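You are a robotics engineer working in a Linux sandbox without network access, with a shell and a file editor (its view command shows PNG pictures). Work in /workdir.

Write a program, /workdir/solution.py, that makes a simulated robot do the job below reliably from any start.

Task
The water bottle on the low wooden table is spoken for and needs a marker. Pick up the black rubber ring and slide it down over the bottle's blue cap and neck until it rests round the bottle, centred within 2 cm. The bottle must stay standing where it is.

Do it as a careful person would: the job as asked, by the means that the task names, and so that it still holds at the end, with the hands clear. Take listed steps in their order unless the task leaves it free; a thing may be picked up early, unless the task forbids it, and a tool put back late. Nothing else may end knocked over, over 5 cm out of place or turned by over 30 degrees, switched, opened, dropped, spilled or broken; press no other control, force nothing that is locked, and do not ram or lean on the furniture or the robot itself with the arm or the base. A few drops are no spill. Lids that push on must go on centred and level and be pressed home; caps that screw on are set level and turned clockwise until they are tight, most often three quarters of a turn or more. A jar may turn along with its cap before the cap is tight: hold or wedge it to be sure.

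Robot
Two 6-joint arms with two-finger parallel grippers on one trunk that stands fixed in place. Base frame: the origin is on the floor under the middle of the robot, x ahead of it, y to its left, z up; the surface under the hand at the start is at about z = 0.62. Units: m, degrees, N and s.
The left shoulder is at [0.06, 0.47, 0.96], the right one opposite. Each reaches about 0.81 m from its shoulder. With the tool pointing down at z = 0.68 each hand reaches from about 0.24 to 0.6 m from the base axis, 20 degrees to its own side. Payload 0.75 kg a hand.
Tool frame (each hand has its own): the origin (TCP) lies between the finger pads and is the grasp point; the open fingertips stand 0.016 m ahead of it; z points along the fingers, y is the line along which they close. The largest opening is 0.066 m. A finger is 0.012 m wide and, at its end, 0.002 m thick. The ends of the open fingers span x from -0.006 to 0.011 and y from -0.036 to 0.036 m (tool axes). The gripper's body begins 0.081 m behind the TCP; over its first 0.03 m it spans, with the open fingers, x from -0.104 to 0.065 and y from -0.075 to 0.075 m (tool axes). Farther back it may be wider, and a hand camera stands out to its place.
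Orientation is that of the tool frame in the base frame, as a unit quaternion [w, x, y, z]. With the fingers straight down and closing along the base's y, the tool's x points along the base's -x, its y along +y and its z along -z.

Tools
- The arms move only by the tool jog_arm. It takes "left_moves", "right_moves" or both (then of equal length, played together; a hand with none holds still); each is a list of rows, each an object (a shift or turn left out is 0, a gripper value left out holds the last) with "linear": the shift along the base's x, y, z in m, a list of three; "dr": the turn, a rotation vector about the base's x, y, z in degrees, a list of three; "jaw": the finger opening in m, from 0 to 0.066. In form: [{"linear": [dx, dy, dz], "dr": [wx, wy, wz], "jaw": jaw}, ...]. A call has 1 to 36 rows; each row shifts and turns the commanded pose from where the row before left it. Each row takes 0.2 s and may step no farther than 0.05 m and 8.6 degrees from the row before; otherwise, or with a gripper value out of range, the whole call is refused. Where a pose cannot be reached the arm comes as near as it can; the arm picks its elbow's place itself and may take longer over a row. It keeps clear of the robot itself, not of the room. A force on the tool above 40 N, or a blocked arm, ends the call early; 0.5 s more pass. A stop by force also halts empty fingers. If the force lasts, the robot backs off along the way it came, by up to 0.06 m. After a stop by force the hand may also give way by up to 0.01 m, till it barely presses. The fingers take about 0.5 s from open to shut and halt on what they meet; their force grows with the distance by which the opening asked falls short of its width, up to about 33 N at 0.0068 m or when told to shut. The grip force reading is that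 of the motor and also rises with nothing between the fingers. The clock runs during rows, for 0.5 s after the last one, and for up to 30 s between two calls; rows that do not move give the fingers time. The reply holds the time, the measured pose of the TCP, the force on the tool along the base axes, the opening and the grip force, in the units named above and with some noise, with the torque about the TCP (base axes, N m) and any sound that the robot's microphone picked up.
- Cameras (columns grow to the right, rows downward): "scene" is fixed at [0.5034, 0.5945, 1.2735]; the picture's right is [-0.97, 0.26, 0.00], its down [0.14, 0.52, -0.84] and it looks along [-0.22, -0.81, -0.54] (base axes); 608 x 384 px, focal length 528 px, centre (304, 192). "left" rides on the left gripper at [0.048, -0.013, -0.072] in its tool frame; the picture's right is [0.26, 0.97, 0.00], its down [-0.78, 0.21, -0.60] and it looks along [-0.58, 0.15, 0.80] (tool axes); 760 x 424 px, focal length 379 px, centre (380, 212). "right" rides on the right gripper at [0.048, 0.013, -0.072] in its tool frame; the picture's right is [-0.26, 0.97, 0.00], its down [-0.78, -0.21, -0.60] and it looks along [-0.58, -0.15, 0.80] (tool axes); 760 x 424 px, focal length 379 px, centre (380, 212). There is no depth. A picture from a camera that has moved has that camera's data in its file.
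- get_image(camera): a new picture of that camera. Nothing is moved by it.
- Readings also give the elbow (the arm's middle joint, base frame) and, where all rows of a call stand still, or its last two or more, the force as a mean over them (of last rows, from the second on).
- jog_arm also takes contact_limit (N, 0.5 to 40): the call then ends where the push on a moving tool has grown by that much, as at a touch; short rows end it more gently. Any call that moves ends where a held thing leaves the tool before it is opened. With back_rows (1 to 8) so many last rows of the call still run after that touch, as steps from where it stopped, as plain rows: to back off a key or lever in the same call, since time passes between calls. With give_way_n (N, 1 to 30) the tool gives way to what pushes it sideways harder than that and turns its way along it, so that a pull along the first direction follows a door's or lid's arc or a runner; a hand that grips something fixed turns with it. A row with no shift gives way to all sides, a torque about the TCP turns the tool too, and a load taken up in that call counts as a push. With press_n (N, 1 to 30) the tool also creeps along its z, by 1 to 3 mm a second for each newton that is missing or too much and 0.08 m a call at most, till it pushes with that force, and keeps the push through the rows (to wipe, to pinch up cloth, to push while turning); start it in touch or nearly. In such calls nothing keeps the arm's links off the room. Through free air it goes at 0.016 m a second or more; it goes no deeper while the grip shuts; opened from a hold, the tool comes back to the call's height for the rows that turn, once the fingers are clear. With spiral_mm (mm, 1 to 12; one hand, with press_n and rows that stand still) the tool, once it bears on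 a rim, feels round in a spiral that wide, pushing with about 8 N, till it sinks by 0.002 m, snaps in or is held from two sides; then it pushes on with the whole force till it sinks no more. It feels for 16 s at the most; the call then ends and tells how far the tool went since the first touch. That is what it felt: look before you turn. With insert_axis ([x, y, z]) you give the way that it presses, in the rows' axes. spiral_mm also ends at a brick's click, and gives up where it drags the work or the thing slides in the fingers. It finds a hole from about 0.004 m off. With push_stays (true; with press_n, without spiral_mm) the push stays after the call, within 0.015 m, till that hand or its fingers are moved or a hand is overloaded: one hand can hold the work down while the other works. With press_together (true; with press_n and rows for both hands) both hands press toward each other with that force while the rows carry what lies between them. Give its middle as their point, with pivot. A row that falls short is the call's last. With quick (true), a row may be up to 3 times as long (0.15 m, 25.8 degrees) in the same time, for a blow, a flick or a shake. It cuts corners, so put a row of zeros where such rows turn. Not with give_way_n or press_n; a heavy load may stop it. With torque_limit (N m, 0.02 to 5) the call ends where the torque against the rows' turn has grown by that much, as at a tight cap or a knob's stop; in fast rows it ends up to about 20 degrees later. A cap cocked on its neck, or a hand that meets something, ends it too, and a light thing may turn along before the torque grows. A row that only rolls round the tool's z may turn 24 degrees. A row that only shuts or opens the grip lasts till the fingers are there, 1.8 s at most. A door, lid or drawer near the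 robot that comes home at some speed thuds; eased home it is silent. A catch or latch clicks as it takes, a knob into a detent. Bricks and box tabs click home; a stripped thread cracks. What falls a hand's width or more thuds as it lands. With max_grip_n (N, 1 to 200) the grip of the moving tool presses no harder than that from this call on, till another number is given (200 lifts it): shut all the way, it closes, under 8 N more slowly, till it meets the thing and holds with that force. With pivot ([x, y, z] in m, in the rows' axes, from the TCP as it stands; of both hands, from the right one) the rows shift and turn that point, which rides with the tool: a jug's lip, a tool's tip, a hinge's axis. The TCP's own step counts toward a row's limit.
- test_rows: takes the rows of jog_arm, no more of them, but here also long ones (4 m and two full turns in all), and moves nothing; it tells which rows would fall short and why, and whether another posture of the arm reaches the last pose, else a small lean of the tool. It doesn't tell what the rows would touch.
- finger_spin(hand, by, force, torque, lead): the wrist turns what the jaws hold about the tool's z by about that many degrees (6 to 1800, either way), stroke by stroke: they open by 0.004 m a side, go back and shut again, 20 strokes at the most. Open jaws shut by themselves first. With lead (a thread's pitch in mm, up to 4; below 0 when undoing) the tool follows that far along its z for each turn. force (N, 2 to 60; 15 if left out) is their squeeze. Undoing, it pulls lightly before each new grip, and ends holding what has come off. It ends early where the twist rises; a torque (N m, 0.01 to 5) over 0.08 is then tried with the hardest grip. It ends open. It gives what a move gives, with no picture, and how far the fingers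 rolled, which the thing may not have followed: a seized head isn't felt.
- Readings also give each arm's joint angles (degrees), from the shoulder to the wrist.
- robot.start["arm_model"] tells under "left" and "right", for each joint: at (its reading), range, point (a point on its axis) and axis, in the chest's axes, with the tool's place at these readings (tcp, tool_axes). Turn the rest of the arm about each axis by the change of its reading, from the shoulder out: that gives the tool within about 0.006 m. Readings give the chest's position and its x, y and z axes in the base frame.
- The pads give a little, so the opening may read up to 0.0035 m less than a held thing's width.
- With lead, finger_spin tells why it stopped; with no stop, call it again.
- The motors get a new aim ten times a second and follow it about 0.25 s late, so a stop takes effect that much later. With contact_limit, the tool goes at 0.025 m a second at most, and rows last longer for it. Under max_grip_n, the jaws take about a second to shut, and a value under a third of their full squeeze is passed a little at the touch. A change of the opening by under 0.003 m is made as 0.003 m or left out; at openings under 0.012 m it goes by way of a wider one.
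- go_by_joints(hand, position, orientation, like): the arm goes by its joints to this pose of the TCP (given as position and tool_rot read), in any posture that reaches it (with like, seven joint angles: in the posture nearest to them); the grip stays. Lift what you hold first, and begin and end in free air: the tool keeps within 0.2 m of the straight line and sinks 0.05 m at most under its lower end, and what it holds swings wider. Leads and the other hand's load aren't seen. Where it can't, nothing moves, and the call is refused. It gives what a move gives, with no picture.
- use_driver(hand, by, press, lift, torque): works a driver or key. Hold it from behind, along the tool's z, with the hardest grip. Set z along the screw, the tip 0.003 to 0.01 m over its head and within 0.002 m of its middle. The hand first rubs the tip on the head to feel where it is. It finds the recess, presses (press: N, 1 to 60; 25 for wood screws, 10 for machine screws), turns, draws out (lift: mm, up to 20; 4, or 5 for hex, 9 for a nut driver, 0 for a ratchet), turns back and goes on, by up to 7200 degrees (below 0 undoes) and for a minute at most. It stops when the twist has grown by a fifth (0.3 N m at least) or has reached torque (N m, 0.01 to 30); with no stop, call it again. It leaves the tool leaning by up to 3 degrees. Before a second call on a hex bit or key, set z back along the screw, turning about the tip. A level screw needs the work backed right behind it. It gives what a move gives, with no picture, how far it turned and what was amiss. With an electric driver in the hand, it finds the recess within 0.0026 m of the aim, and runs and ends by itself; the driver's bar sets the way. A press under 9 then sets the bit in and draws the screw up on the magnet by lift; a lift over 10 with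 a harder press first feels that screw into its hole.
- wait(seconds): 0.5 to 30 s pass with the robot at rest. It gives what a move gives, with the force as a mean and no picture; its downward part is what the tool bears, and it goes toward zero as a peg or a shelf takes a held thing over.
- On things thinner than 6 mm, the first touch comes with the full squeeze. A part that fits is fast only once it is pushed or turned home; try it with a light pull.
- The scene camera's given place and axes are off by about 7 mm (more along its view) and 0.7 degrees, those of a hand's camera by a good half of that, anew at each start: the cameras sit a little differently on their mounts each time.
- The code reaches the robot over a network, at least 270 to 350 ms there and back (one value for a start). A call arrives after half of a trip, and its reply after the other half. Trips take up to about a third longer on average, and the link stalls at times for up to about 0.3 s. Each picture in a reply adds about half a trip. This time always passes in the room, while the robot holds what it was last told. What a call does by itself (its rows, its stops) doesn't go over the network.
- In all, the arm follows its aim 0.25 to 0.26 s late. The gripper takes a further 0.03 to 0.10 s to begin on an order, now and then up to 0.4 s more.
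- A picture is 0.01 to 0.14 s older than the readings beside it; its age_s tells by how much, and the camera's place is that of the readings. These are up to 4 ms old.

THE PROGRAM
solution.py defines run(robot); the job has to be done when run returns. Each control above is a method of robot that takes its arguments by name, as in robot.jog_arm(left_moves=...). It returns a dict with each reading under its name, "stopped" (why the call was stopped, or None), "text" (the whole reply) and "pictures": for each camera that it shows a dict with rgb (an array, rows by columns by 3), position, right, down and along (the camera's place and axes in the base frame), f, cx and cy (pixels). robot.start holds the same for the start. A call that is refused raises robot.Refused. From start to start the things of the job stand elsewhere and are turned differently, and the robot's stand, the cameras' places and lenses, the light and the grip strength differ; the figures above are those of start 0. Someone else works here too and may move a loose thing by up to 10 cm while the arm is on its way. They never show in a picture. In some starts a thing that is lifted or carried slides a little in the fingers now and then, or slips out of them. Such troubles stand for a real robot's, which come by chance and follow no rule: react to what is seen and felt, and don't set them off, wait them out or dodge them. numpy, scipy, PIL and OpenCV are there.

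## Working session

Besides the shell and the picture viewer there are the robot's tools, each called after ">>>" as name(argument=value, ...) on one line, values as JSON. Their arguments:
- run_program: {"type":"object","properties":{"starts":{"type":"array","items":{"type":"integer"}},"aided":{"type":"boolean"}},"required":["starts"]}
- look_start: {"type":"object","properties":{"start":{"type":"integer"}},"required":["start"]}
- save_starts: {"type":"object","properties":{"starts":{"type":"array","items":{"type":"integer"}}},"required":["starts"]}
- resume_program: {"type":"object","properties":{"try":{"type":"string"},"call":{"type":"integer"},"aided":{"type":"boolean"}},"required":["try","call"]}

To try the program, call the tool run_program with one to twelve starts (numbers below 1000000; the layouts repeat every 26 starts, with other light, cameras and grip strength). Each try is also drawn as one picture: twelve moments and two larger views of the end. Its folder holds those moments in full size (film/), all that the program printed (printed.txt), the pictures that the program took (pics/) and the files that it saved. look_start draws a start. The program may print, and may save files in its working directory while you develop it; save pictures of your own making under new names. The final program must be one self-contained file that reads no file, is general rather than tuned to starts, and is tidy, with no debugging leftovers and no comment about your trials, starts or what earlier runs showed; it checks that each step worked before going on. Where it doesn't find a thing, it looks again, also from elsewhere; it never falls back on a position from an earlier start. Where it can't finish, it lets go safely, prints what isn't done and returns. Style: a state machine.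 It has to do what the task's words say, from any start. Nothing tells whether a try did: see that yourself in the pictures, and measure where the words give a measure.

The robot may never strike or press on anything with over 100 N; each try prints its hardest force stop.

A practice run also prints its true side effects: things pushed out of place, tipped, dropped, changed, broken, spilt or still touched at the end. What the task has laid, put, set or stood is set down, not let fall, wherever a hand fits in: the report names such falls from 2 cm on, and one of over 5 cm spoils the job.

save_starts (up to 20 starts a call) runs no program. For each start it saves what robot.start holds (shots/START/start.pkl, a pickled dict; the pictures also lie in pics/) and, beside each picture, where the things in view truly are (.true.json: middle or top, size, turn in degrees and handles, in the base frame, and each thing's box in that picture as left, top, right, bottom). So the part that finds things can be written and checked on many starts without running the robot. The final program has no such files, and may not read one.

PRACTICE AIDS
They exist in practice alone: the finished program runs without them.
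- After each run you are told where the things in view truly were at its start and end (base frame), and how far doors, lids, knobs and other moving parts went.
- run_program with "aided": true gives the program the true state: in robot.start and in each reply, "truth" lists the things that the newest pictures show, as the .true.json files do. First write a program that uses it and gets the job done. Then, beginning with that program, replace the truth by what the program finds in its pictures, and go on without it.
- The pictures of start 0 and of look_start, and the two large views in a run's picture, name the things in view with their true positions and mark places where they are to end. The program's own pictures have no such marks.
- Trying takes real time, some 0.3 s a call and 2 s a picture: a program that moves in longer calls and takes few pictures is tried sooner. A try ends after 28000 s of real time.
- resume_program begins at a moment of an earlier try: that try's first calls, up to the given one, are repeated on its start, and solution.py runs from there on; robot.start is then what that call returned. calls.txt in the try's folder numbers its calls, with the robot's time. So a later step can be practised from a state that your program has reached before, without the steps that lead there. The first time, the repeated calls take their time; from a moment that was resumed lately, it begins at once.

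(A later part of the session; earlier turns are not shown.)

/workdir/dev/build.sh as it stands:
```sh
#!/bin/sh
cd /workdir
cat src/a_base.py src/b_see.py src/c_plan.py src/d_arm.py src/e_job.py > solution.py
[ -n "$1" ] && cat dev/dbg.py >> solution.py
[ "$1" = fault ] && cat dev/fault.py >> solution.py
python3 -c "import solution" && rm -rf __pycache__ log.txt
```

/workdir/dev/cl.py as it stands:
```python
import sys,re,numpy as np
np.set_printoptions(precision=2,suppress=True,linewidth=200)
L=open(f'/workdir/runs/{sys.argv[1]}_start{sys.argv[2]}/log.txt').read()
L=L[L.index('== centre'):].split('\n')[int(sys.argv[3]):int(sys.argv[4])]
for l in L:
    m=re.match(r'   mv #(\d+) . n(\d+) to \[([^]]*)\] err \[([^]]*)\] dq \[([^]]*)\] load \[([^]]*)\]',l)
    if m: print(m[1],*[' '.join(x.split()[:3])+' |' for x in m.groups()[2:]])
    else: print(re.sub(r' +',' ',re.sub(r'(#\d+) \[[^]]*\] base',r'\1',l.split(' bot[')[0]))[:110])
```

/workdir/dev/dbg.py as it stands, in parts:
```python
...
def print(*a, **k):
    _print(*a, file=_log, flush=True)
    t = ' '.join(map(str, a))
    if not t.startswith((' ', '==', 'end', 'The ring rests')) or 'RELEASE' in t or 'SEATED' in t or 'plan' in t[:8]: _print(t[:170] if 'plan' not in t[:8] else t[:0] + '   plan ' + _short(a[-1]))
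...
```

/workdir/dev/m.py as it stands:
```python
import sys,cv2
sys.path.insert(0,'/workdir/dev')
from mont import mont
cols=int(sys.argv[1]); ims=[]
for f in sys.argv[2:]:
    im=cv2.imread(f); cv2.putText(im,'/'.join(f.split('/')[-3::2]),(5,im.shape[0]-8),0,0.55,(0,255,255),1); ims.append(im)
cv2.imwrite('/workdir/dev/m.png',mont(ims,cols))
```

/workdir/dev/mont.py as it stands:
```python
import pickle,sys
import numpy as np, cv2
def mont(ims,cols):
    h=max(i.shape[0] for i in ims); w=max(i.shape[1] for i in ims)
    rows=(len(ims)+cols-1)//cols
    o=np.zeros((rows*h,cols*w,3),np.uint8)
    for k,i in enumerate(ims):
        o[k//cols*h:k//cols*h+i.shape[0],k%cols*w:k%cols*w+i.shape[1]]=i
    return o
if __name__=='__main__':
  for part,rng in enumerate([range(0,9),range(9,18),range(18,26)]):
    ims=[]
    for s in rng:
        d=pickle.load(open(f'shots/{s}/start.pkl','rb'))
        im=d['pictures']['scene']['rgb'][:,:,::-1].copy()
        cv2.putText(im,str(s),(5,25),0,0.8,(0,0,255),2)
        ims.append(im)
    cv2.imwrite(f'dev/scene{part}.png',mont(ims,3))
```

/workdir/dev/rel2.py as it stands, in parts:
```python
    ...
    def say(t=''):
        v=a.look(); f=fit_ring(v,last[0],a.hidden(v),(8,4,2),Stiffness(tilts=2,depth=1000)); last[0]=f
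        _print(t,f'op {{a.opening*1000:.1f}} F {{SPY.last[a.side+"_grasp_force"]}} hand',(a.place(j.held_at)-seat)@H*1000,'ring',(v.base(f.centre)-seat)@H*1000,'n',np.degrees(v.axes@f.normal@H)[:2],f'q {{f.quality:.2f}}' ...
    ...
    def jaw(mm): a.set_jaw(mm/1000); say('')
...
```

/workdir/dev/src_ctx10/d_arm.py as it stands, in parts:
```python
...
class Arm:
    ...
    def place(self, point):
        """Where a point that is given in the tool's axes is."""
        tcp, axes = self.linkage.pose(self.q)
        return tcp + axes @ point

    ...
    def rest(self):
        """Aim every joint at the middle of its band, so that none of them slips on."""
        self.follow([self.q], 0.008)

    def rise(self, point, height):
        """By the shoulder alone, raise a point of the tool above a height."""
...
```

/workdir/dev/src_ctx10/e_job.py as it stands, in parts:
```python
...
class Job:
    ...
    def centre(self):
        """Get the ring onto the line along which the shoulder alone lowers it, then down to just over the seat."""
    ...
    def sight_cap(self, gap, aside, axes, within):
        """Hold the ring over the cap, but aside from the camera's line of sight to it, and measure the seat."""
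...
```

>>> resume_program(try="104_start2013", call=29, aided=true)

```text
start 2013: the program ran to its end; ended at 68 s after 10 calls; force stops 0; side effects: sealring was dropped, not set down; picture: runs/111_start2013/film.png
truly, at the start (base frame, m): rubber sealing ring middle [0.346, 0.005, 0.623], turned 155.0 degrees; water bottle middle [0.42, 0.41, 0.733], turned 156.0 degrees; copper washer middle [0.46, -0.076, 0.622], turned 90.0 degrees
truly, at the end (base frame, m): rubber sealing ring middle [0.403, 0.339, 0.623], turned 47.0 degrees; water bottle middle [0.42, 0.41, 0.733], turned 156.0 degrees
0 55.0 [0.3545, 0.0719, 0.9247] 0.0065 5.4 None [([0.341, 0.058, 0.913], 1)]
1 56.4 [0.3616, 0.1078, 0.9257] 0.0065 4.5 None [([0.348, 0.094, 0.913], 1)]
2 57.8 [0.3685, 0.1439, 0.9265] 0.0065 5.3 None [([0.355, 0.13, 0.914], 1)]
3 59.3 [0.3768, 0.1811, 0.9289] 0.0065 5.5 None [([0.364, 0.168, 0.916], 1)]
4 60.7 [0.3846, 0.2166, 0.9305] 0.0065 5.4 None [([0.372, 0.204, 0.918], 1)]
5 62.1 [0.391, 0.2536, 0.933] 0.0065 5.7 None [([0.379, 0.241, 0.92], 1)]
6 63.5 [0.3996, 0.2901, 0.9325] 0.0065 5.1 None [([0.388, 0.278, 0.92], 1)]
7 65.0 [0.4083, 0.3269, 0.9331] 0.0065 5.2 None [([0.397, 0.316, 0.92], 1)]
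8 66.4 [0.4168, 0.3639, 0.9334] 0.0058 1.0 None [([0.406, 0.353, 0.917], 2)]
9 67.8 [0.4172, 0.3679, 0.9336] 0.0 17.9 stopped in row 1 (left hand): the held thing left the tool; the commanded pose is now the measured one [([0.403, 0.339, 0.623], 180)]
```

```bash
cd /workdir && cat > solution.py <<'E'
def run(robot):
    def tr(r): return [(t['centre'],t['tilt']) for t in r.get('truth',[]) if 'ring' in t['name']]
    robot.jog_arm(left_moves=[{"jaw":0.0}]*4,max_grip_n=12)
    for i in range(11):
        r=robot.jog_arm(left_moves=[{"linear":[0.0025,0.0123,0]}]*3,max_grip_n=12)
        print(i,r['clock'],r['left_position'],r['left_opening'],r['left_grasp_force'],r['stopped'],tr(r))
E
```

```text
(no output)
```

>>> resume_program(try="104_start2013", call=29, aided=true)

```text
start 2013: the program ran to its end; ended at 71 s after 12 calls; force stops 0; side effects: sealring is still touched; picture: runs/112_start2013/film.png
truly, at the start (base frame, m): rubber sealing ring middle [0.346, 0.005, 0.623], turned 155.0 degrees; water bottle middle [0.42, 0.41, 0.733], turned 156.0 degrees; copper washer middle [0.46, -0.076, 0.622], turned 90.0 degrees
truly, at the end (base frame, m): rubber sealing ring middle [0.416, 0.43, 0.92], turned 156.0 degrees; water bottle middle [0.42, 0.41, 0.733], turned 156.0 degrees
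0 56.6 [0.3543, 0.0705, 0.9229] 0.0063 11.8 None [([0.34, 0.057, 0.911], 1)]
1 58.0 [0.3608, 0.1074, 0.925] 0.0063 12.6 None [([0.347, 0.094, 0.913], 1)]
2 59.5 [0.3691, 0.1438, 0.9271] 0.0063 12.7 None [([0.356, 0.13, 0.915], 1)]
3 60.9 [0.3767, 0.1799, 0.9289] 0.0063 12.6 None [([0.364, 0.167, 0.916], 1)]
4 62.4 [0.3841, 0.2167, 0.9315] 0.0063 12.9 None [([0.372, 0.204, 0.919], 1)]
5 63.9 [0.3919, 0.2534, 0.9314] 0.0063 12.3 None [([0.38, 0.241, 0.919], 1)]
6 65.3 [0.4001, 0.2903, 0.9327] 0.0063 12.4 None [([0.389, 0.278, 0.92], 1)]
7 66.7 [0.4083, 0.3275, 0.9324] 0.0062 12.3 None [([0.397, 0.316, 0.919], 1)]
8 68.1 [0.417, 0.3643, 0.9335] 0.0063 12.8 None [([0.406, 0.353, 0.92], 2)]
9 69.5 [0.4224, 0.4013, 0.9338] 0.0053 9.5 None [([0.411, 0.392, 0.919], 9)]
10 71.0 [0.4271, 0.4382, 0.9348] 0.0051 12.3 None [([0.416, 0.43, 0.919], 9)]
```

```bash
cd /workdir && cat > dev/v1.txt <<'E'
global RELEASE_GAP, RELEASE_PLAY
RELEASE_GAP, RELEASE_PLAY = 0.0015, 0.0006
for g,asd in ((0.013,0.016),(0.010,0.022),(0.008,0.030),(0.013,0.016),(0.010,-0.02),(0.006,0.008),(0.006,0.005),(0.013,0.016)):
    if a.place(j.held_at)[2]<seat[2]+0.005: a.rise(j.held_at,seat[2]+0.005)
    try:
        j.seat=seat.copy(); j.sight_cap(g,asd,a.axes,0.006); _print(g,asd,(j.seat-seat)@H*1000,SPY.n)
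    except Setback as e: _print(g,asd,e)
j.seat=seat+H@[0,-0.0007*(1),0]
j.centre(); a.rest(); say('there')
jaw(16)
E
python3 dev/rel2.py dev/v1.txt runs/104_*/state_*.pkl && python3 -c "import solution" && echo ok
```

```text
ok
```

>>> resume_program(try="104_start2014", call=47, aided=true)

```text
start 2014: the program ran to its end; ended at 108 s after 26 calls; force stops 0; side effects: left bottle is still touched; picture: runs/113_start2014/film.png
truly, at the start (base frame, m): rubber sealing ring middle [0.4, 0.089, 0.623], turned 18.0 degrees; water bottle middle [0.324, 0.18, 0.733], turned 28.0 degrees; copper washer middle [0.462, -0.2, 0.622], turned 90.0 degrees
truly, at the end (base frame, m): rubber sealing ring middle [0.322, 0.178, 0.849], turned -6.0 degrees; water bottle middle [0.322, 0.178, 0.734], turned 28.0 degrees
0.013 0.016 [-0.15 -0.01 -0.36] 3
0.01 0.022 [-0.1   0.72 -0.13] 5
0.008 0.03 [ 0.04  1.96 -0.61] 7
0.013 0.016 [-0.12  0.03 -0.31] 9
0.01 -0.02 the cap is not where it was
0.006 0.008 the cap is not where it was
0.006 0.005 the cap is not where it was
0.013 0.016 [-0.05 -0.15 -0.35] 16
there op 6.6 F 5.2 hand [ 0.08 -0.75  1.69] ring [ 0.1  -0.58  0.74] n [-2.04  0.1 ] q 0.75  ring[0.324, 0.18, 0.85] t3 bot[
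 op 16.4 F 0.0 hand [ 0.64 -0.12  2.09] ring [ 1.04 -4.25 -0.79] n [34.66 -3.39] q 0.60  ring[0.322, 0.178, 0.849] t12 b
END  ring[0.322, 0.178, 0.849] t12 bot[0.322, 0.178] t1
```

>>> resume_program(try="104_start2015", call=114, aided=true)

```text
start 2015: the program crashed; ended at 260 s after 66 calls; force stops 0; side effects: sealring is still touched; picture: runs/114_start2015/film.png
truly, at the start (base frame, m): rubber sealing ring middle [0.466, -0.159, 0.623], turned 102.0 degrees; water bottle middle [0.332, -0.001, 0.733], turned 84.0 degrees; copper washer middle [0.235, -0.236, 0.622], turned 45.0 degrees
truly, at the end (base frame, m): rubber sealing ring middle [0.333, -0.002, 0.852], turned 89.0 degrees; water bottle middle [0.332, -0.001, 0.733], turned 84.0 degrees; copper washer middle [0.235, -0.236, 0.622], turned 45.0 degrees
0.013 0.016 [-0.15  0.   -0.19] 5
0.01 0.022 [-0.03 -0.31 -0.14] 7
0.008 0.03 [ 0.28 -0.47 -0.18] 9
0.013 0.016 [ 0.12 -0.12 -0.11] 12
0.01 -0.02 the cap is not where it was
0.006 0.008 [-0.03  0.01 -0.21] 16
0.006 0.005 the cap is not where it was
0.013 0.016 [-0.36  0.23  0.12] 22
Traceback (most recent call last):
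  File "solution.py", line 1320, in run
    j.centre(); a.rest(); say('there')
    ~~~~~~~~^^
  File "solution.py", line 1240, in g
    r = f(*a, **k)
  File "solution.py", line 1008, in centre
    raise Setback("the ring did not get over the middle of the cap")
<run_path>.Setback: the ring did not get over the middle of the cap
```

```bash
cd /workdir && grep -E "CAP|mv" runs/113_start2014/log.txt | sed -e 's/\[ */[/g; s/  */ /g; s/ F .*//' | cut -c1-200; python3 dev/m.py 2 $(ls runs/113_start2014/pics/*left.png | tail -11 | head -6)
```

```text
 mv #1 l n1 to [336.27 188.63 852.78] err [-0.8 0.54 -1.89] dq [-0.01 0.3 -0.05 -0.06 0.22 0. ] load [-0.17 -0.09 -0.77 0.61 0.19 -0.63]
 mv #2 l n3 to [341.77 183.58 856.98] err [-0.34 -0.43 -0.63] dq [-0.12 0.15 -0.09 0.09 0.08 -0.3 ] load [-0.06 -0.24 -0.68 0.55 0.1 -0.53]
 CAP #3 [-15.3 -32.54 106.23] base [322.57 177.2 842.73] n [0. 0.] q 0.47 ring[0.331, 0.175, 0.861] t1 bot[0.324, 0.18] t0
 mv #4 l n2 to [345.78 179.65 854.58] err [-1.19 1.34 0.45] dq [0. -0.42 0.58 0.02 -0.31 -0.03] load [-0.08 0.19 -1.26 0.53 0.42 -0.53]
 CAP #5 [-13.33 -35.56 101.09] base [323.07 177.72 842.96] n [0. 0.] q 0.56 ring[0.335, 0.171, 0.859] t1 bot[0.324, 0.18] t0
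 mv #6 l n3 to [352.81 171.68 852.08] err [-0.23 -0.13 -0.01] dq [-0.08 0.01 -0.01 0.11 0.03 -0.11] load [0. 0.18 -1.25 0.44 0.39 -0.43]
 CAP #7 [-9.06 -42.76 93.6 ] base [323.91 178.65 842.48] n [0. 0.] q 0.22 ring[0.342, 0.163, 0.856] t1 bot[0.324, 0.18] t0
 mv #8 l n4 to [344.31 183.24 857.57] err [2.28 -0.77 0.15] dq [0.16 0.28 -0.49 -0. 0.12 -0.15] load [-0.17 -0.1 -0.77 0.42 0.37 -0.33]
 CAP #9 [-15.74 -34.79 104.86] base [322.57 177.25 842.78] n [-0. 0.] q 0.56 ring[0.333, 0.174, 0.861] t1 bot[0.324, 0.18] t0
 mv #10 l n6 to [317.34 208.44 856.27] err [-1.09 -1.25 1.7 ] dq [-0.26 -0.21 -0.07 0. 0.19 0.14] load [0.09 0.11 -0.69 0.33 0.18 -0.23]
 CAP #11 [-23.95 -8.83 120.26] base [316.91 179.76 843.09] n [0. -0.] q 0.00 ring[0.307, 0.199, 0.86] t1 bot[0.324, 0.18] t0
 mv #12 l n5 to [338.51 188.71 849.8 ] err [0.23 1.31 -0.65] dq [0.23 0.2 -0.17 -0.19 0.43 0.11] load [-0.15 -0.1 -0.52 0.55 -0.25 -0.53]
 CAP #13 [-18.23 -23.96 102.49] base [321.73 176.81 843.32] n [0. -0.] q 0.18 ring[0.328, 0.18, 0.854] t2 bot[0.324, 0.18] t0
 CAP #14 [-18.31 -24.1 102.84] base [321.75 176.7 842.96] n [0. -0.] q 0.18 ring[0.328, 0.18, 0.854] t2 bot[0.324, 0.18] t0
 mv #15 l n3 to [342.39 184.72 856.48] err [-0.14 0.66 -0.7 ] dq [0.02 -0.24 0.53 0.07 -0.65 -0.13] load [-0.16 0.14 -1.05 0.52 0.41 -0.43]
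 CAP #16 [-16.41 -32.37 105.64] base [322.39 177.18 842.74] n [0. 0.] q 0.47 ring[0.332, 0.176, 0.861] t1 bot[0.324, 0.18] t0
 mv #17 l n1 to [339.52 185.52 855.71] err [0.86 -0.94 -0.77] dq [-0. 0.37 -0.41 -0.01 0.19 0. ] load [-0.16 -0.23 -0.64 0.52 0.21 -0.43]
 mv #18 l n1 to [336.86 187.29 853.52] err [-0.57 0.23 -0.49] dq [-0.04 -0.06 0.2 -0. -0.17 0. ] load [-0.13 -0.17 -0.84 0.52 0.38 -0.43]
 mv #19 l n1 to [335.98 188.51 849.76] err [-0.07 0.28 -0.24] dq [-0.02 -0.04 0.13 0.09 -0.13 -0.1 ] load [-0.11 -0.12 -1.02 0.43 0.51 -0.33]
 mv #20 l n1 to [335.5 189.2 846.68] err [0.28 -0.12 0.97] dq [0.01 -0.13 -0.01 0.01 0.01 0.1 ] load [-0.12 0.01 -1. 0.42 0.5 -0.43]
 mv #21 l n1 to [335.5 189.2 846.68] err [0.17 -0.18 0.98] dq [0. -0.14 0. 0. 0. 0. ] load [-0.12 0.15 -1. 0.42 0.5 -0.43]
 mv #22 l n1 to [335.16 189.21 845.78] err [-0.13 -0.18 0.07] dq [0.01 -0. -0.02 -0.09 0.02 0. ] load [-0.13 0.15 -0.99 0.52 0.49 -0.43]
 mv #23 l n1 to [335.06 189.21 845.88] err [-0.1 -0. 0.1] dq [-0.01 -0.02 0.01 -0. 0.01 -0.1 ] load [-0.13 0.17 -1. 0.52 0.47 -0.33]
```

View /workdir/dev/m.png

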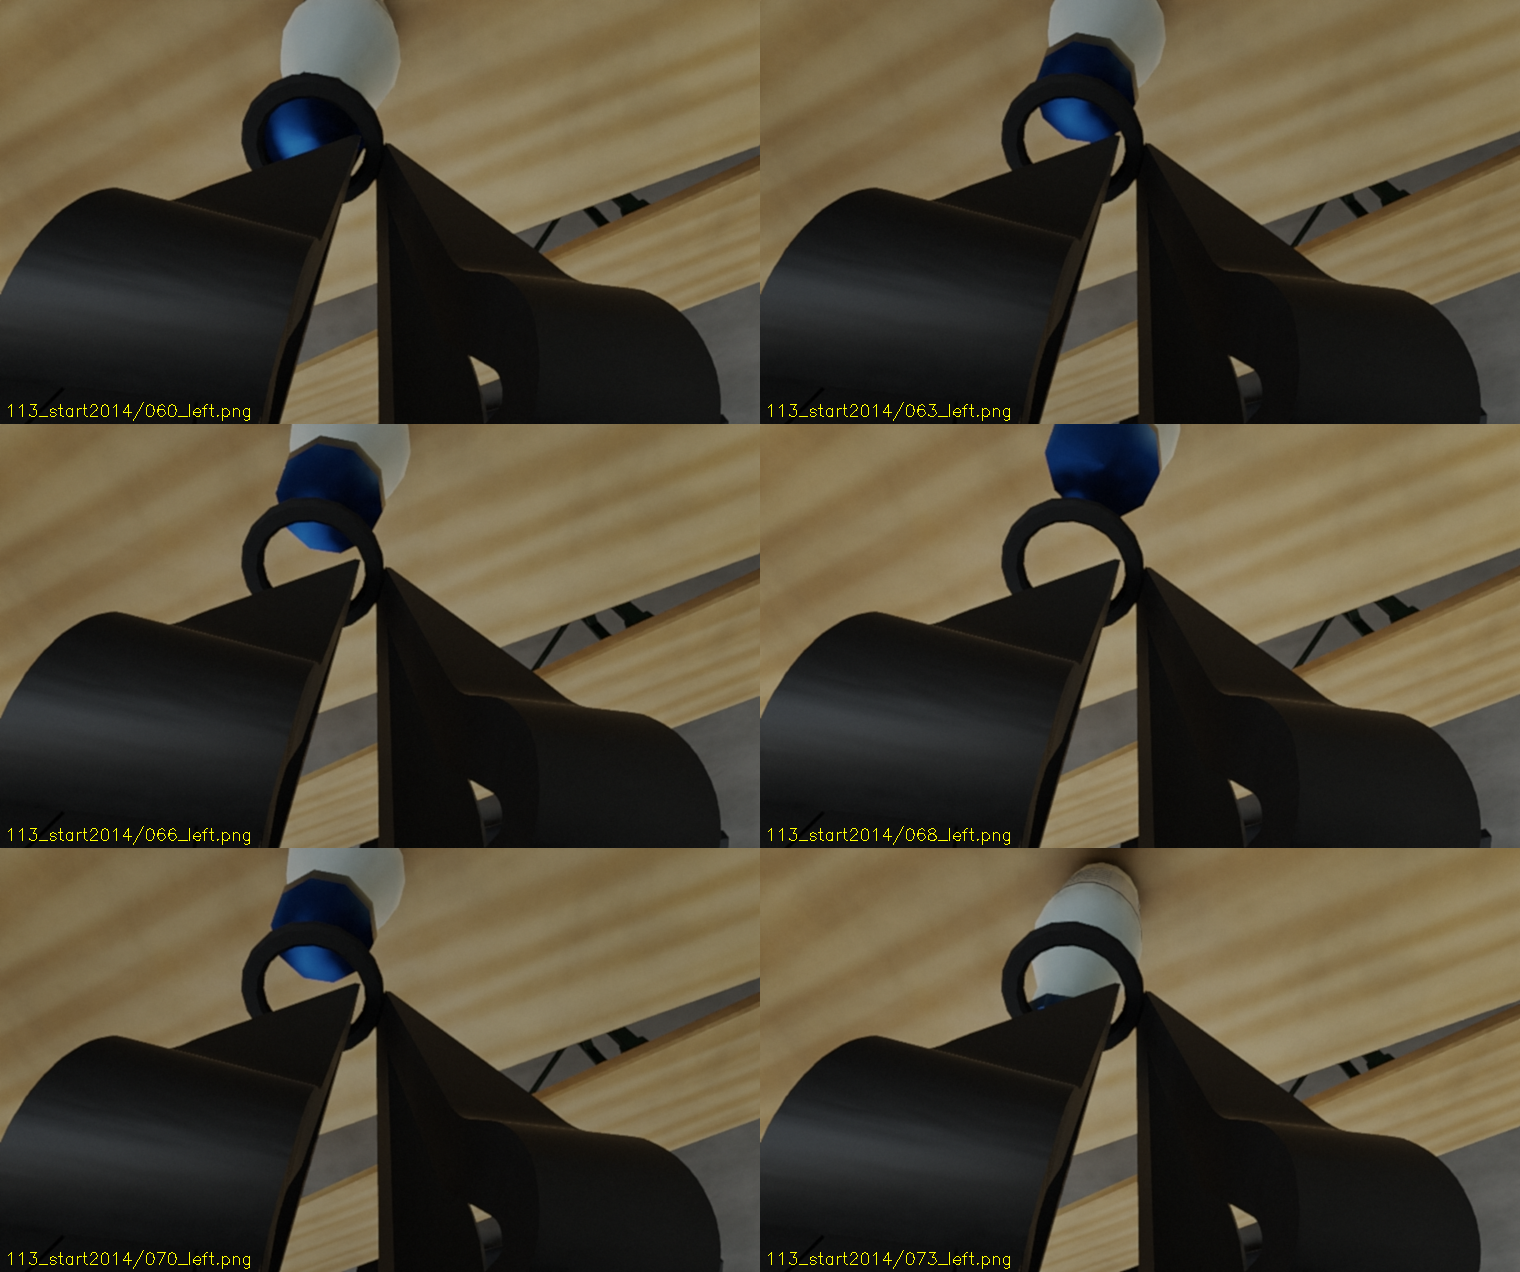

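```bash
cd /workdir && python3 dev/cl.py 114 2015 0 45; grep CAP runs/104_start2015/log.txt | tail -1 | cut -c1-120
```

```text
== centre #22 t=197.5 ring[0.339, 0.004, 0.864] t2
23 339.52 -1.58 859.12 | 0.2 0.03 -1.76 | -0.01 0.32 -0.26 | 0.13 -0.81 -0.54 |
24 336.9 -4.24 853.46 | -1.01 -0.94 -1.12 | -0. -0.26 0.71 | 0.13 -0.54 -1.24 |
25 337.41 -3.4 855.95 | 0.12 0.44 1.94 | -0.02 -0.04 -0.31 | 0.16 -0.51 -0.93 |
26 337.39 -4.74 850.08 | 0.59 -0.16 1.15 | 0.01 -0.2 0.16 | 0.16 -0.3 -1.09 |
27 336.84 -5.17 850.38 | -0.32 -0.69 0.12 | -0.04 -0.02 0.02 | 0.2 -0.28 -1.08 |
28 336.52 -4.96 850.38 | -0.56 -0.5 -0.81 | -0.01 -0. 0.16 | 0.19 -0.28 -1.23 |
29 336.85 -3.91 851.37 | -0.18 0.45 0.22 | 0.04 0.01 -0.06 | 0.17 -0.28 -1.18 |
30 337.16 -3.38 851.37 | 0.03 0.67 0.02 | 0.03 0.01 -0.03 | 0.14 -0.3 -1.15 |
31 337.22 -4.62 850.28 | 0.1 -0.58 -0.51 | -0.04 0. 0.09 | 0.19 -0.3 -1.24 |
32 337.11 -4.54 847.88 | 0.01 0.3 -1.03 | 0.01 0.06 0.08 | 0.17 -0.36 -1.33 |
33 337.54 -5.1 848.29 | -0.15 -1.49 -6.21 | 0.01 0.71 -0.1 | 0.16 -1.08 -1.23 |
34 338.11 -4.19 852.77 | -0.02 -0.12 -1.76 | -0. 0.27 -0.17 | 0.17 -1.35 -1.06 |
35 337.98 -3.22 853.36 | 0.45 0.74 0.76 | -0.07 -0.04 -0.08 | 0.24 -1.31 -1.01 |
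36 338.12 -3.67 853.36 | 0.58 0.15 0.8 | 0.03 0.01 -0.16 | 0.19 -1.32 -0.85 |
37 336.92 -3.06 853.46 | -0.63 0.79 0.6 | 0.09 -0.02 -0.09 | 0.1 -1.3 -0.76 |
38 336.08 -4.44 850.97 | -1.08 -0.7 -2.08 | 0.06 -0. 0.41 | 0.04 -1.3 -1.17 |
39 336.98 -3.29 855.77 | 0.12 0.92 4.18 | 0.01 0.01 -0.84 | 0.03 -1.31 -0.34 |
40 337.69 -3.85 853.06 | 0.51 -0.07 0.14 | -0.07 -0.35 0.61 | 0.09 -0.96 -0.92 |
41 337.56 -4.41 852.37 | 0.24 0.11 3.44 | -0.01 -0.34 -0.05 | 0.1 -0.62 -0.88 |
42 337.53 -4.41 853.67 | 0.2 -0.28 1.13 | -0.06 0. -0.23 | 0.17 -0.63 -0.61 |
43 338.01 -3.79 853.76 | 0.48 0.14 -0.3 | 0.03 -0.01 0.08 | 0.14 -0.62 -0.69 |
44 337.31 -2.74 853.45 | -0.27 1.03 -0.03 | 0.05 0.02 -0.03 | 0.09 -0.64 -0.72 |
45 336.66 -4.52 850.77 | -0.59 -0.83 -1.87 | 0. 0. 0.36 | 0.08 -0.64 -1.07 |
46 337.05 -3.78 852.46 | 0.03 0.47 1.29 | -0.01 -0.03 -0.19 | 0.11 -0.61 -0.88 |
47 337.16 -3.97 851.37 | 0.4 0.34 2.46 | -0.02 -0.34 0.15 | 0.13 -0.27 -1.03 |
48 336.49 -4.99 847.69 | -0.39 -0.53 -1.24 | 0.01 0.13 0.01 | 0.12 -0.4 -1.03 |
49 335.99 -5.01 848.2 | -1.07 -1.02 -6.33 | 0.04 0.66 0.01 | 0.08 -1.06 -1.04 |
50 337.33 -3.4 855.65 | 0.67 0.45 1.18 | -0. -0.11 -0.02 | 0.09 -0.95 -1.02 |
51 336.87 -3.84 853.07 | 0.15 0.59 4.14 | -0.02 -0.5 0.11 | 0.1 -0.45 -1.14 |
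52 336.4 -5.13 847.5 | -0.05 -0.47 -1.43 | 0.02 0.25 -0.17 | 0.09 -0.69 -0.97 |
53 336.84 -5.02 849.19 | -0.19 -0.96 -5.35 | 0. 0.6 -0.06 | 0.09 -1.29 -0.91 |
54 337.41 -4.2 854.77 | 0.05 -0.1 0.23 | -0.01 -0.01 -0.03 | 0.09 -1.28 -0.88 |
55 336.89 -3.23 854.56 | -0.62 0.41 -0.74 | 0. 0. 0.13 | 0.08 -1.29 -1.01 |
56 338.32 -3.6 854.75 | 0.97 -0.1 0.24 | -0.06 -0.02 -0.01 | 0.13 -1.27 -1. |
57 337.57 -4.02 854.56 | -0.08 -0.32 0.22 | -0.05 -0. -0.04 | 0.18 -1.27 -0.96 |
58 337.58 -3.7 853.26 | 0.47 1.13 4.36 | 0.01 -0.56 0.19 | 0.17 -0.7 -1.15 |
59 337.59 -4. 852.25 | 0.37 0.37 3.36 | -0.01 -0.43 0.14 | 0.18 -0.28 -1.29 |
60 336.9 -4.95 847.48 | -0.33 -0.31 -1.43 | 0.01 0.14 0.02 | 0.17 -0.42 -1.31 |
61 336.79 -5.83 848. | -0.69 -1.85 -6.52 | 0.01 0.76 -0.12 | 0.16 -1.17 -1.19 |
62 338.19 -3.95 856.36 | 0.75 0.73 1.85 | -0.03 0.12 -0.58 | 0.19 -1.29 -0.61 |
63 337.58 -4.33 853.16 | 0.07 -0.3 0.14 | -0.06 -0.38 0.68 | 0.25 -0.9 -1.26 |
64 337.27 -4.54 852.56 | 0.06 0.44 3.66 | 0.02 -0.4 0.02 | 0.24 -0.51 -1.27 |
65 337.04 -4.71 850.08 | 0.1 0.44 1.17 | 0.01 -0.12 -0.01 | 0.22 -0.39 -1.26 |
66 337.35 -4.18 850.07 | 0.39 0.67 1.18 | -0. -0.11 -0.03 | 0.23 -0.28 -1.23 |
   CAP #36 [ 10.61 -33.72 103.71] base [327.28   6.03 842.69] n [ 0. -0.] q 0.50  ring[0.339, 0.002, 0.86] t0 bot[0.332,
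```

```bash
cd /workdir && python3 dev/cl.py 104 2007 0 70
```

```text
== centre #75 t=138.2 ring[0.472, 0.121, 0.859] t0
76 461.82 133.25 861.51 | 0.51 -1.63 2.45 | -0.14 -0.03 -0.45 | 0.05 -0.17 -0.82 |
77 460.03 133.59 860.43 | 0.37 0.26 0.61 | 0.09 0.01 -0.12 | -0.04 -0.18 -0.7 |
78 458.01 134.94 858.26 | -1.14 1.52 -1.74 | 0.09 -0.02 0.41 | -0.14 -0.16 -1.11 |
79 460.19 132.25 861.01 | 1.4 -1.45 1.54 | -0.07 -0.02 -0.31 | -0.07 -0.14 -0.8 |
80 458.6 133.45 858.53 | -0.59 0.38 -1.25 | -0.04 0.03 0.19 | -0.03 -0.18 -0.98 |
81 457.55 133.76 857.85 | -0.44 -0.11 3.41 | -0. -0.48 0.21 | -0.03 0.3 -1.19 |
82 458.8 133.05 861.13 | 0.35 -0.45 2.45 | -0.05 0.02 -0.52 | 0.02 0.28 -0.68 |
83 458.62 132.98 857.45 | 0.04 -0.44 -0.95 | -0. 0.1 0. | -0. 0.18 -0.65 |
84 456.83 134.74 853.77 | -1.64 1.25 -3.37 | -0. 0.03 0.64 | -0. 0.15 -1.29 |
85 458.09 133.7 856.15 | 0.17 -0.3 1.12 | -0.01 0. -0.22 | 0.01 0.15 -1.06 |
86 458.51 133.48 854.45 | 0.64 -0.38 0.01 | 0. -0.04 0.06 | 0. 0.19 -1.12 |
87 458.09 133.93 853.96 | -0.05 0.07 0.01 | -0.03 0.02 -0.04 | 0.03 0.18 -1.08 |
== check #87 t=155.4 ring[0.463, 0.117, 0.851] t1
88 457.34 134.37 853.97 | -0.7 0.4 -0. | -0.01 0. 0.01 | 0.03 0.17 -1.1 |
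 ring #89 [461.09 120.26 858.39] n [ 0.61 -1.15] q 0.62 ring[0.462, 0.118, 0.851] t2
 ring #89 [461.12 120.28 858.34] n [-0.47 -0.97] q 0.62 ring[0.462, 0.118, 0.851] t2
 ring #89 [461.13 120.29 858.27] n [-0.44 -1.11] q 0.63 ring[0.462, 0.118, 0.851] t2
 ring #89 [461.16 120.27 858.21] n [-0.8 -1.05] q 0.63 ring[0.462, 0.118, 0.851] t2
 ring #89 [459.36 120.71 855.6 ] n [-39.65 -5.8 ] q 0.54 ring[0.462, 0.118, 0.851] t2
 ring #89 [461.11 120.27 858.35] n [ 0.64 -0.98] q 0.63 ring[0.462, 0.118, 0.851] t2
 cap #89 [461.68 119.34 852.38] n [-0. 0.] q 0.00 ring[0.462, 0.118, 0.851] t2
== centre #89 t=156.6 ring[0.462, 0.118, 0.851] t2
90 457.44 134.37 853.97 | -0.43 0.72 -0.9 | 0.03 0. 0.18 | -0. 0.17 -1.28 |
91 459.76 132.78 857.04 | 1.74 -0.78 2.27 | 0.04 -0.01 -0.46 | -0.04 0.18 -0.82 |
92 459.43 132.23 856.75 | 0.77 -0.83 0.79 | 0.05 -0. -0.15 | -0.09 0.18 -0.67 |
93 457.34 134.04 853.87 | -1.07 0.96 -1.67 | -0.02 -0.01 0.37 | -0.08 0.2 -1.04 |
94 457.75 133.83 854.57 | -0.12 0.28 -0.03 | 0.02 0.02 -0.03 | -0.09 0.17 -1.01 |
95 457.75 133.83 854.57 | -0.19 0.3 -0.35 | 0.01 0. 0.07 | -0.09 0.17 -1.08 |
96 458.71 132.89 855.96 | 0.72 -0.6 1.05 | -0. -0. -0.21 | -0.07 0.18 -0.87 |
97 458.93 133.11 855.85 | 0.59 -0.09 0.41 | -0.01 0.01 -0.11 | -0.06 0.17 -0.76 |
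98 457.77 134.25 854.66 | -0.53 0.94 -0.65 | 0.05 -0.03 0.2 | -0.08 0.2 -0.96 |
99 458.83 133.01 855.25 | 0.79 -0.58 0.05 | 0. 0.05 -0.11 | -0.09 0.16 -0.85 |
100 457.27 133.85 853.26 | -0.79 0.41 -1.19 | -0.02 -0.05 0.33 | -0.05 0.21 -1.18 |
101 457.69 133.53 853.65 | -0.15 0.04 -0.26 | -0.01 0.01 0.04 | -0.05 0.2 -1.22 |
== check #101 t=172.8 ring[0.462, 0.117, 0.85] t1
102 457.69 133.53 853.65 | 0. 0. 0. | 0. 0. 0. | -0.05 0.2 -1.22 |
 ring #103 [461.52 119.33 857.88] n [-0.02 -0.86] q 0.58 ring[0.462, 0.117, 0.85] t1
 ring #103 [461.72 119.41 857.2 ] n [-2.63 -0.98] q 0.57 ring[0.462, 0.117, 0.85] t1
 ring #103 [461.75 119.4 857.09] n [-2.8 -0.85] q 0.59 ring[0.462, 0.117, 0.85] t1
 ring #103 [461.68 119.39 857.39] n [-1.81 -1.07] q 0.57 ring[0.462, 0.117, 0.85] t1
 ring #103 [462. 119.48 856.06] n [-8.59 -1.53] q 0.60 ring[0.462, 0.117, 0.85] t1
 ring #103 [461.7 119.37 857.32] n [-1.97 -1.04] q 0.58 ring[0.462, 0.117, 0.85] t1
 cap #103 [461.68 119.34 852.38] n [ 0. -0.] q 0.00 ring[0.462, 0.117, 0.85] t1
 RELEASE miss [-0.16 -0.01 2.19] checks 2 # 103
== release #103 t=174.1 ring[0.462, 0.117, 0.85] t1
 jaw (0.016,) 0.0162 0.0 ring[0.462, 0.117, 0.849] t1
== verify #104 t=177.5 ring[0.462, 0.117, 0.849] t1
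105 459.42 132.9 865.1 | -0.71 1.13 -6.07 | 0.02 0.82 -0.29 | -0.07 -0.63 -0.93 |
106 460.16 131.73 872.48 | -0.11 -0.48 1.31 | 0.02 -0.13 0. | -0.09 -0.49 -0.93 |
 jaw (0.066,) 0.0657 0.1 ring[0.462, 0.117, 0.849] t1
 SEATED [-0.27 0.27 -0.02] q 0.60 ring[0.462, 0.117, 0.849] t1
The ring rests on the cap, 0 mm off the bottle's axis and 2 degrees off level. Its hole is narrower than the c
== withdraw #108 t=182.9 ring[0.462, 0.117, 0.849] t1
109 460.87 131.32 899.58 | 0.6 -0.2 -0.42 | 0.04 0.17 -0.22 | -0.12 -0.65 -0.68 |
110 332.66 837.93 974.41 | 2.41 -1.83 4.4 | 0.14 0.07 -0.88 | -0.27 -0.72 0.19 |
end 111 194.2 ring[0.462, 0.117, 0.849] t1
```

```bash
cd /workdir && for s in runs/103_* runs/104_*; do echo "## $s $(grep plan $s/printed.txt | tail -1)"; grep -E "^   (CAP|cap) " $s/log.txt | sed -E 's/^   (CAP|cap) (#[0-9]+) \[[^]]*\] base/\1 \2/; s/ n \[[^]]*\]//; s/ bot.*//; s/\[ +/[/; s/  +/ /g' | grep -v "q 0.00" | tail -6; done
```

```text
## runs/103_start2002    plan left c5.9 yaw -27 tilt 22.5 spot None
CAP #171 [510.83 12.99 845.19] q 0.57 ring[0.508, 0.016, 0.862] t0
cap #200 [510.52 13.56 845.19] q 0.31 ring[0.513, 0.014, 0.852] t1
CAP #204 [510.11 10.87 844.86] q 0.53 ring[0.486, 0.027, 0.889] t1
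CAP #207 [510.86 12.22 845.15] q 0.57 ring[0.5, 0.016, 0.872] t0
CAP #209 [511.14 12.99 844.96] q 0.60 ring[0.509, 0.013, 0.863] t1
cap #231 [510.84 13.54 844.96] q 0.29 ring[0.513, 0.015, 0.851] t1
## runs/103_start2003    plan left c7.0 yaw -45 tilt 25.0 spot None
CAP #28 [520.22 57.84 846.75] q 0.54 ring[0.501, 0.068, 0.902] t3
CAP #32 [519.83 57.87 847.45] q 0.49 ring[0.505, 0.076, 0.886] t0
CAP #34 [519.5 57.13 847.26] q 0.53 ring[0.517, 0.064, 0.875] t0
CAP #36 [519.41 56.98 848.03] q 0.52 ring[0.521, 0.061, 0.862] t0
cap #56 [519.42 56.82 848.02] q 0.22 ring[0.523, 0.058, 0.851] t1
cap #64 [519.08 56.97 848.02] q 0.22 ring[0.524, 0.057, 0.852] t1
## runs/104_start2004    plan left c4.2 yaw 46 tilt -27.5 spot None
CAP #30 [360.74 -107.23 841.84] q 0.47 ring[0.36, -0.081, 0.9] t2
CAP #32 [359.45 -107.39 842.41] q 0.46 ring[0.362, -0.073, 0.888] t1
CAP #34 [358.85 -107.34 842.72] q 0.51 ring[0.36, -0.079, 0.873] t1
CAP #36 [358.74 -107.12 842.93] q 0.38 ring[0.358, -0.084, 0.86] t1
## runs/104_start2005    plan right c7.5 yaw 125 tilt 20.0 spot [0.31 0.05 0.62]
## runs/104_start2006    plan left c0.0 yaw -101 tilt -20.0 spot None
CAP #30 [284.25 181.79 843.46] q 0.34 ring[0.291, 0.167, 0.907] t2
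CAP #33 [283.73 182.02 841.86] q 0.43 ring[0.298, 0.157, 0.889] t1
CAP #35 [283.43 182.11 842.07] q 0.48 ring[0.296, 0.16, 0.872] t2
CAP #37 [283.27 181.92 842.19] q 0.35 ring[0.291, 0.164, 0.861] t1
## runs/104_start2007    plan left c0.3 yaw -35 tilt -7.5 spot None
CAP #69 [460.26 119.61 852.41] q 0.53 ring[0.462, 0.117, 0.895] t1
CAP #71 [461.22 119.05 852.64] q 0.54 ring[0.473, 0.121, 0.888] t1
CAP #73 [461.51 118.98 852.5 ] q 0.57 ring[0.474, 0.12, 0.87] t0
CAP #75 [461.68 119.34 852.38] q 0.51 ring[0.472, 0.121, 0.859] t0
## runs/104_start2008    plan left c0.0 yaw 22 tilt -10.0 spot None
CAP #28 [390.54 174.81 853.35] q 0.48 ring[0.404, 0.173, 0.895] t6
CAP #30 [389.83 175.44 853.62] q 0.33 ring[0.406, 0.168, 0.889] t1
CAP #32 [390.01 175.45 853.01] q 0.50 ring[0.405, 0.169, 0.874] t3
CAP #34 [389.63 175.56 853.26] q 0.47 ring[0.403, 0.169, 0.859] t1
## runs/104_start2009    plan left c1.6 yaw -36 tilt 15.0 spot None
CAP #28 [322.36 186.93 839.34] q 0.50 ring[0.296, 0.213, 0.917] t6
CAP #31 [320.87 186.27 840.11] q 0.59 ring[0.316, 0.198, 0.889] t1
CAP #35 [320.63 185.87 839.66] q 0.57 ring[0.319, 0.19, 0.871] t0
CAP #37 [320.51 185.06 839.62] q 0.47 ring[0.321, 0.19, 0.86] t0
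cap #48 [320.6 185.11 839.62] q 0.17 ring[0.32, 0.191, 0.853] t1
cap #57 [320.42 185.24 839.62] q 0.15 ring[0.319, 0.191, 0.851] t2
## runs/104_start2010    plan left c0.1 yaw -60 tilt 2.5 spot None
CAP #72 [270.17 243.88 846.93] q 0.56 ring[0.276, 0.259, 0.908] t2
CAP #75 [269.48 243.99 847.65] q 0.57 ring[0.274, 0.244, 0.89] t0
CAP #77 [269.83 243.87 846.94] q 0.61 ring[0.278, 0.242, 0.873] t0
CAP #79 [269.75 243.67 846.85] q 0.53 ring[0.277, 0.242, 0.862] t0
cap #88 [269.83 244.09 846.85] q 0.11 ring[0.273, 0.248, 0.852] t2
## runs/104_start2011    plan left c0.3 yaw -29 tilt 5.0 spot None
CAP #28 [405.06 195.39 847.42] q 0.55 ring[0.389, 0.195, 0.905] t0
CAP #31 [405.89 196.2 847.95] q 0.58 ring[0.397, 0.184, 0.887] t1
CAP #33 [405.88 196.7 847.7 ] q 0.58 ring[0.403, 0.179, 0.873] t0
CAP #35 [406.03 196.66 848.06] q 0.57 ring[0.404, 0.182, 0.862] t1
cap #39 [405.69 196.43 848.07] q 0.16 ring[0.401, 0.185, 0.853] t2
cap #42 [405.76 196.46 848.07] q 0.17 ring[0.4, 0.184, 0.853] t2
## runs/104_start2012    plan right c12.9 yaw -76 tilt -37.5 spot None
CAP #60 [494.86 59.93 831.95] q 0.33 ring[0.486, 0.041, 0.909] t2
CAP #63 [491.11 62.98 828.04] q 0.42 ring[0.495, 0.027, 0.89] t2
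CAP #65 [491.17 64.66 829.01] q 0.50 ring[0.493, 0.036, 0.872] t3
CAP #67 [491.34 64.84 829.12] q 0.34 ring[0.496, 0.046, 0.86] t3
## runs/104_start2013    plan left c0.0 yaw -37 tilt -12.5 spot None
CAP #60 [420.8 411.03 843.39] q 0.51 ring[0.426, 0.408, 0.907] t179
CAP #63 [420.95 410.26 843.83] q 0.46 ring[0.436, 0.407, 0.887] t179
CAP #66 [420.88 410.59 843.79] q 0.48 ring[0.435, 0.407, 0.872] t180
CAP #68 [420.99 410.71 843.82] q 0.47 ring[0.431, 0.409, 0.861] t180
## runs/104_start2014    plan left c0.0 yaw -19 tilt -2.5 spot None
CAP #32 [321.09 177.28 841.8 ] q 0.50 ring[0.324, 0.192, 0.908] t1
CAP #34 [322.11 177.38 842.22] q 0.57 ring[0.328, 0.178, 0.886] t1
CAP #36 [322.42 177.05 842.91] q 0.59 ring[0.331, 0.174, 0.872] t0
CAP #38 [322.47 177.32 843.09] q 0.51 ring[0.332, 0.174, 0.86] t0
## runs/104_start2015    plan right c0.0 yaw 39 tilt 0.0 spot None
CAP #30 [327.55 6.41 842.43] q 0.38 ring[0.319, -0.002, 0.905] t1
CAP #32 [327.38 5.39 842.36] q 0.57 ring[0.337, 0.002, 0.888] t1
CAP #34 [327.73 5.94 842.6 ] q 0.60 ring[0.34, 0.003, 0.871] t3
CAP #36 [327.28 6.03 842.69] q 0.50 ring[0.339, 0.002, 0.86] t0
```

```bash
cd /workdir && cat > solution.py <<'E'
def run(robot):
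    def tr(r): return [(t['centre'],t['tilt']) for t in r.get('truth',[]) if 'ring' in t['name']]
    print(robot.start['right_position'])
    for i in range(12):
        r=robot.jog_arm(right_moves=[{"linear":[0,0,0.002]}]+[{"linear":[0,0,0]}]*3,max_grip_n=4)
        print(i,r['clock'],r['right_position'],r['right_opening'],r['right_grasp_force'],r['right_ft_force'],r['stopped'],tr(r))
E
```

```text
(no output)
```

>>> resume_program(try="104_start2012", call=21, aided=true)

```text
start 2012: the program ran to its end; ended at 66 s after 12 calls; force stops 0; side effects: sealring is still touched; picture: runs/115_start2012/film.png
truly, at the start (base frame, m): rubber sealing ring middle [0.446, -0.115, 0.623], turned 89.0 degrees; water bottle middle [0.498, 0.064, 0.733], turned 103.0 degrees; copper washer middle [0.51, -0.188, 0.622], turned 90.0 degrees
truly, at the end (base frame, m): rubber sealing ring middle [0.44, -0.121, 0.629], turned 83.0 degrees; water bottle middle [0.498, 0.064, 0.733], turned 103.0 degrees; copper washer middle [0.51, -0.188, 0.622], turned 90.0 degrees
[0.425, -0.1236, 0.634]
0 47.3 [0.425, -0.1236, 0.634] 0.0207 3.1 [0.1, -3.5, 5.5] None [([0.446, -0.115, 0.623], 0)]
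1 49.0 [0.425, -0.1236, 0.634] 0.0207 2.8 [7.7, 0.3, -0.1] None [([0.446, -0.115, 0.623], 0)]
2 50.9 [0.4254, -0.1237, 0.6342] 0.0082 0.0 [2.8, 1.9, -3.2] None [([0.446, -0.115, 0.623], 0)]
3 52.5 [0.4245, -0.1237, 0.6341] 0.0051 4.3 [14.3, 7.4, -5.0] None [([0.446, -0.117, 0.623], 1)]
4 54.2 [0.4238, -0.1244, 0.6341] 0.0051 4.3 [14.9, 6.3, -8.4] None [([0.445, -0.117, 0.623], 0)]
5 55.9 [0.423, -0.125, 0.6342] 0.0051 4.3 [13.7, 7.6, -8.9] None [([0.444, -0.118, 0.623], 0)]
6 57.6 [0.4211, -0.1261, 0.634] 0.0051 4.5 [12.4, 6.5, -9.2] None [([0.442, -0.119, 0.623], 0)]
7 59.3 [0.4198, -0.127, 0.6344] 0.0051 4.3 [11.2, 7.8, -11.7] None [([0.441, -0.12, 0.623], 0)]
8 61.0 [0.4187, -0.1277, 0.6344] 0.0051 4.2 [10.8, 7.0, -11.5] None [([0.439, -0.121, 0.623], 1)]
9 62.6 [0.4185, -0.1279, 0.6364] 0.0051 3.9 [12.9, 6.7, -14.9] None [([0.439, -0.121, 0.625], 1)]
10 64.3 [0.4193, -0.1277, 0.6385] 0.0051 4.1 [11.7, 5.7, -14.2] None [([0.44, -0.121, 0.627], 1)]
11 66.0 [0.4195, -0.1276, 0.6402] 0.0051 4.2 [11.6, 6.2, -14.0] None [([0.44, -0.121, 0.629], 1)]
```

```bash
cd /workdir && for s in 104_start2004 104_start2006 104_start2009 104_start2012 103_start2003 104_start2008 104_start2005; do echo $s $(grep -E "== (carry|lift)" runs/$s/log.txt | cut -c1-14| tr '\n' ' '); done; cat > solution.py <<'E'
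import numpy as np
def run(robot):
    s='left' if robot.start['left_opening']<0.01 else 'right'
    def tr(r): return [(np.round((np.array(t['centre'])-r[s+'_position'])*1000),t['tilt']) for t in r.get('truth',[]) if 'ring' in t['name']]
    for F in (4,8,12,18):
      for k in range(3):
        r=robot.jog_arm(**{s+'_moves':[{"jaw":0.0}]+([{"linear":[0,0,0.002]}]*8+[{"linear":[0,0,-0.002]}]*8)*2},max_grip_n=F)
        r=robot.wait(seconds=10)
        print(F,r['clock'],r[s+'_opening'],r[s+'_grasp_force'],r['stopped'],tr(r))
        if r[s+'_opening']<0.002: return
E
```

```text
104_start2004 == lift #23 t= == carry #27 t
104_start2006 == lift #23 t= == carry #27 t
104_start2009 == lift #21 t= == carry #25 t
104_start2012 == lift #21 t= == lift #53 t= == carry #57 t
103_start2003 == lift #21 t= == carry #25 t
104_start2008 == lift #21 t= == carry #25 t
104_start2005 == lift #48 t=
```

>>> resume_program(try="104_start2004", call=27, aided=true)

```text
start 2004: the program ran to its end; ended at 265 s after 24 calls; force stops 0; side effects: sealring is still touched; picture: runs/116_start2004/film.png
truly, at the start (base frame, m): rubber sealing ring middle [0.339, 0.007, 0.623], turned 46.0 degrees; water bottle middle [0.361, -0.1, 0.733], turned 115.0 degrees
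truly, at the end (base frame, m): rubber sealing ring middle [0.351, 0.021, 0.918], turned 44.0 degrees; water bottle middle [0.361, -0.1, 0.733], turned 115.0 degrees; copper washer middle [0.52, 0.11, 0.622], turned -135.0 degrees
4 64.9 0.0061 3.2 None [(array([  8., -13.,  -6.]), 1)]
4 83.1 0.0061 2.9 None [(array([  8., -13.,  -7.]), 1)]
4 101.3 0.0061 3.0 None [(array([  8., -14.,  -6.]), 1)]
8 119.5 0.0058 7.8 None [(array([  7., -13.,  -6.]), 1)]
8 137.8 0.0058 8.2 None [(array([  8., -14.,  -7.]), 1)]
8 156.0 0.0058 7.8 None [(array([  8., -13.,  -7.]), 1)]
12 174.2 0.0056 12.3 None [(array([  8., -14.,  -6.]), 1)]
12 192.5 0.0056 13.0 None [(array([  8., -13.,  -6.]), 2)]
12 210.7 0.0056 12.4 None [(array([  8., -13.,  -6.]), 1)]
18 228.9 0.0056 16.7 None [(array([  8., -14.,  -7.]), 2)]
18 247.1 0.0056 15.7 None [(array([  9., -13.,  -7.]), 2)]
18 265.3 0.0056 15.6 None [(array([  8., -13.,  -7.]), 2)]
```

>>> resume_program(try="104_start2006", call=27, aided=true)

```text
start 2006: the program ran to its end; ended at 272 s after 24 calls; force stops 0; side effects: sealring is still touched; picture: runs/117_start2006/film.png
truly, at the start (base frame, m): rubber sealing ring middle [0.312, 0.096, 0.623], turned -128.0 degrees; water bottle middle [0.281, 0.175, 0.733], turned 70.0 degrees; copper washer middle [0.41, -0.077, 0.622], turned 90.0 degrees
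truly, at the end (base frame, m): rubber sealing ring middle [0.312, 0.084, 0.908], turned -116.0 degrees; water bottle middle [0.281, 0.175, 0.733], turned 70.0 degrees; copper washer middle [0.41, -0.077, 0.622], turned 90.0 degrees
4 70.2 0.0061 5.5 None [(array([-17.,  10., -15.]), 2)]
4 88.5 0.0061 5.3 None [(array([-17.,   9., -15.]), 2)]
4 106.8 0.0061 5.3 None [(array([-16.,  10., -16.]), 3)]
8 125.1 0.0061 6.7 None [(array([-17.,   9., -15.]), 2)]
8 143.4 0.0061 6.1 None [(array([-17.,   9., -15.]), 3)]
8 161.8 0.0061 6.2 None [(array([-17.,  10., -15.]), 3)]
12 180.1 0.0055 11.5 None [(array([-17.,   9., -16.]), 4)]
12 198.4 0.0055 11.6 None [(array([-16.,   9., -15.]), 4)]
12 216.7 0.0055 11.4 None [(array([-17.,   9., -15.]), 5)]
18 235.1 0.0041 15.7 None [(array([-17.,   6., -15.]), 19)]
18 253.3 0.0041 15.5 None [(array([-17.,   6., -16.]), 19)]
18 271.7 0.0041 15.3 None [(array([-17.,   6., -16.]), 19)]
```

>>> resume_program(try="104_start2009", call=25, aided=true)

```text
start 2009: the program ran to its end; ended at 266 s after 24 calls; force stops 0; side effects: sealring is still touched; picture: runs/118_start2009/film.png
truly, at the start (base frame, m): rubber sealing ring middle [0.418, 0.02, 0.623], turned -10.0 degrees; water bottle middle [0.319, 0.191, 0.733], turned -60.0 degrees; copper washer middle [0.355, -0.2, 0.622], turned 90.0 degrees
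truly, at the end (base frame, m): rubber sealing ring middle [0.398, 0.035, 0.914], turned -8.0 degrees; water bottle middle [0.319, 0.191, 0.733], turned -60.0 degrees; copper washer middle [0.355, -0.2, 0.622], turned 90.0 degrees
4 64.8 0.0063 13.8 None [(array([ -7.,  -8., -15.]), 1)]
4 83.1 0.0063 14.1 None [(array([ -7.,  -8., -16.]), 1)]
4 101.3 0.0063 14.1 None [(array([ -7.,  -8., -16.]), 1)]
8 119.6 0.0063 14.0 None [(array([ -7.,  -8., -15.]), 5)]
8 137.8 0.0063 13.9 None [(array([ -7.,  -8., -15.]), 5)]
8 156.2 0.0063 14.4 None [(array([ -7.,  -8., -15.]), 5)]
12 174.4 0.0063 13.4 None [(array([ -7.,  -8., -15.]), 5)]
12 192.7 0.0063 14.1 None [(array([ -7.,  -8., -15.]), 6)]
12 211.0 0.0063 14.5 None [(array([ -7.,  -8., -15.]), 6)]
18 229.2 0.0063 14.6 None [(array([ -7.,  -8., -15.]), 6)]
18 247.4 0.0063 14.9 None [(array([ -7.,  -8., -15.]), 6)]
18 265.6 0.0063 15.4 None [(array([ -7.,  -8., -15.]), 6)]
```

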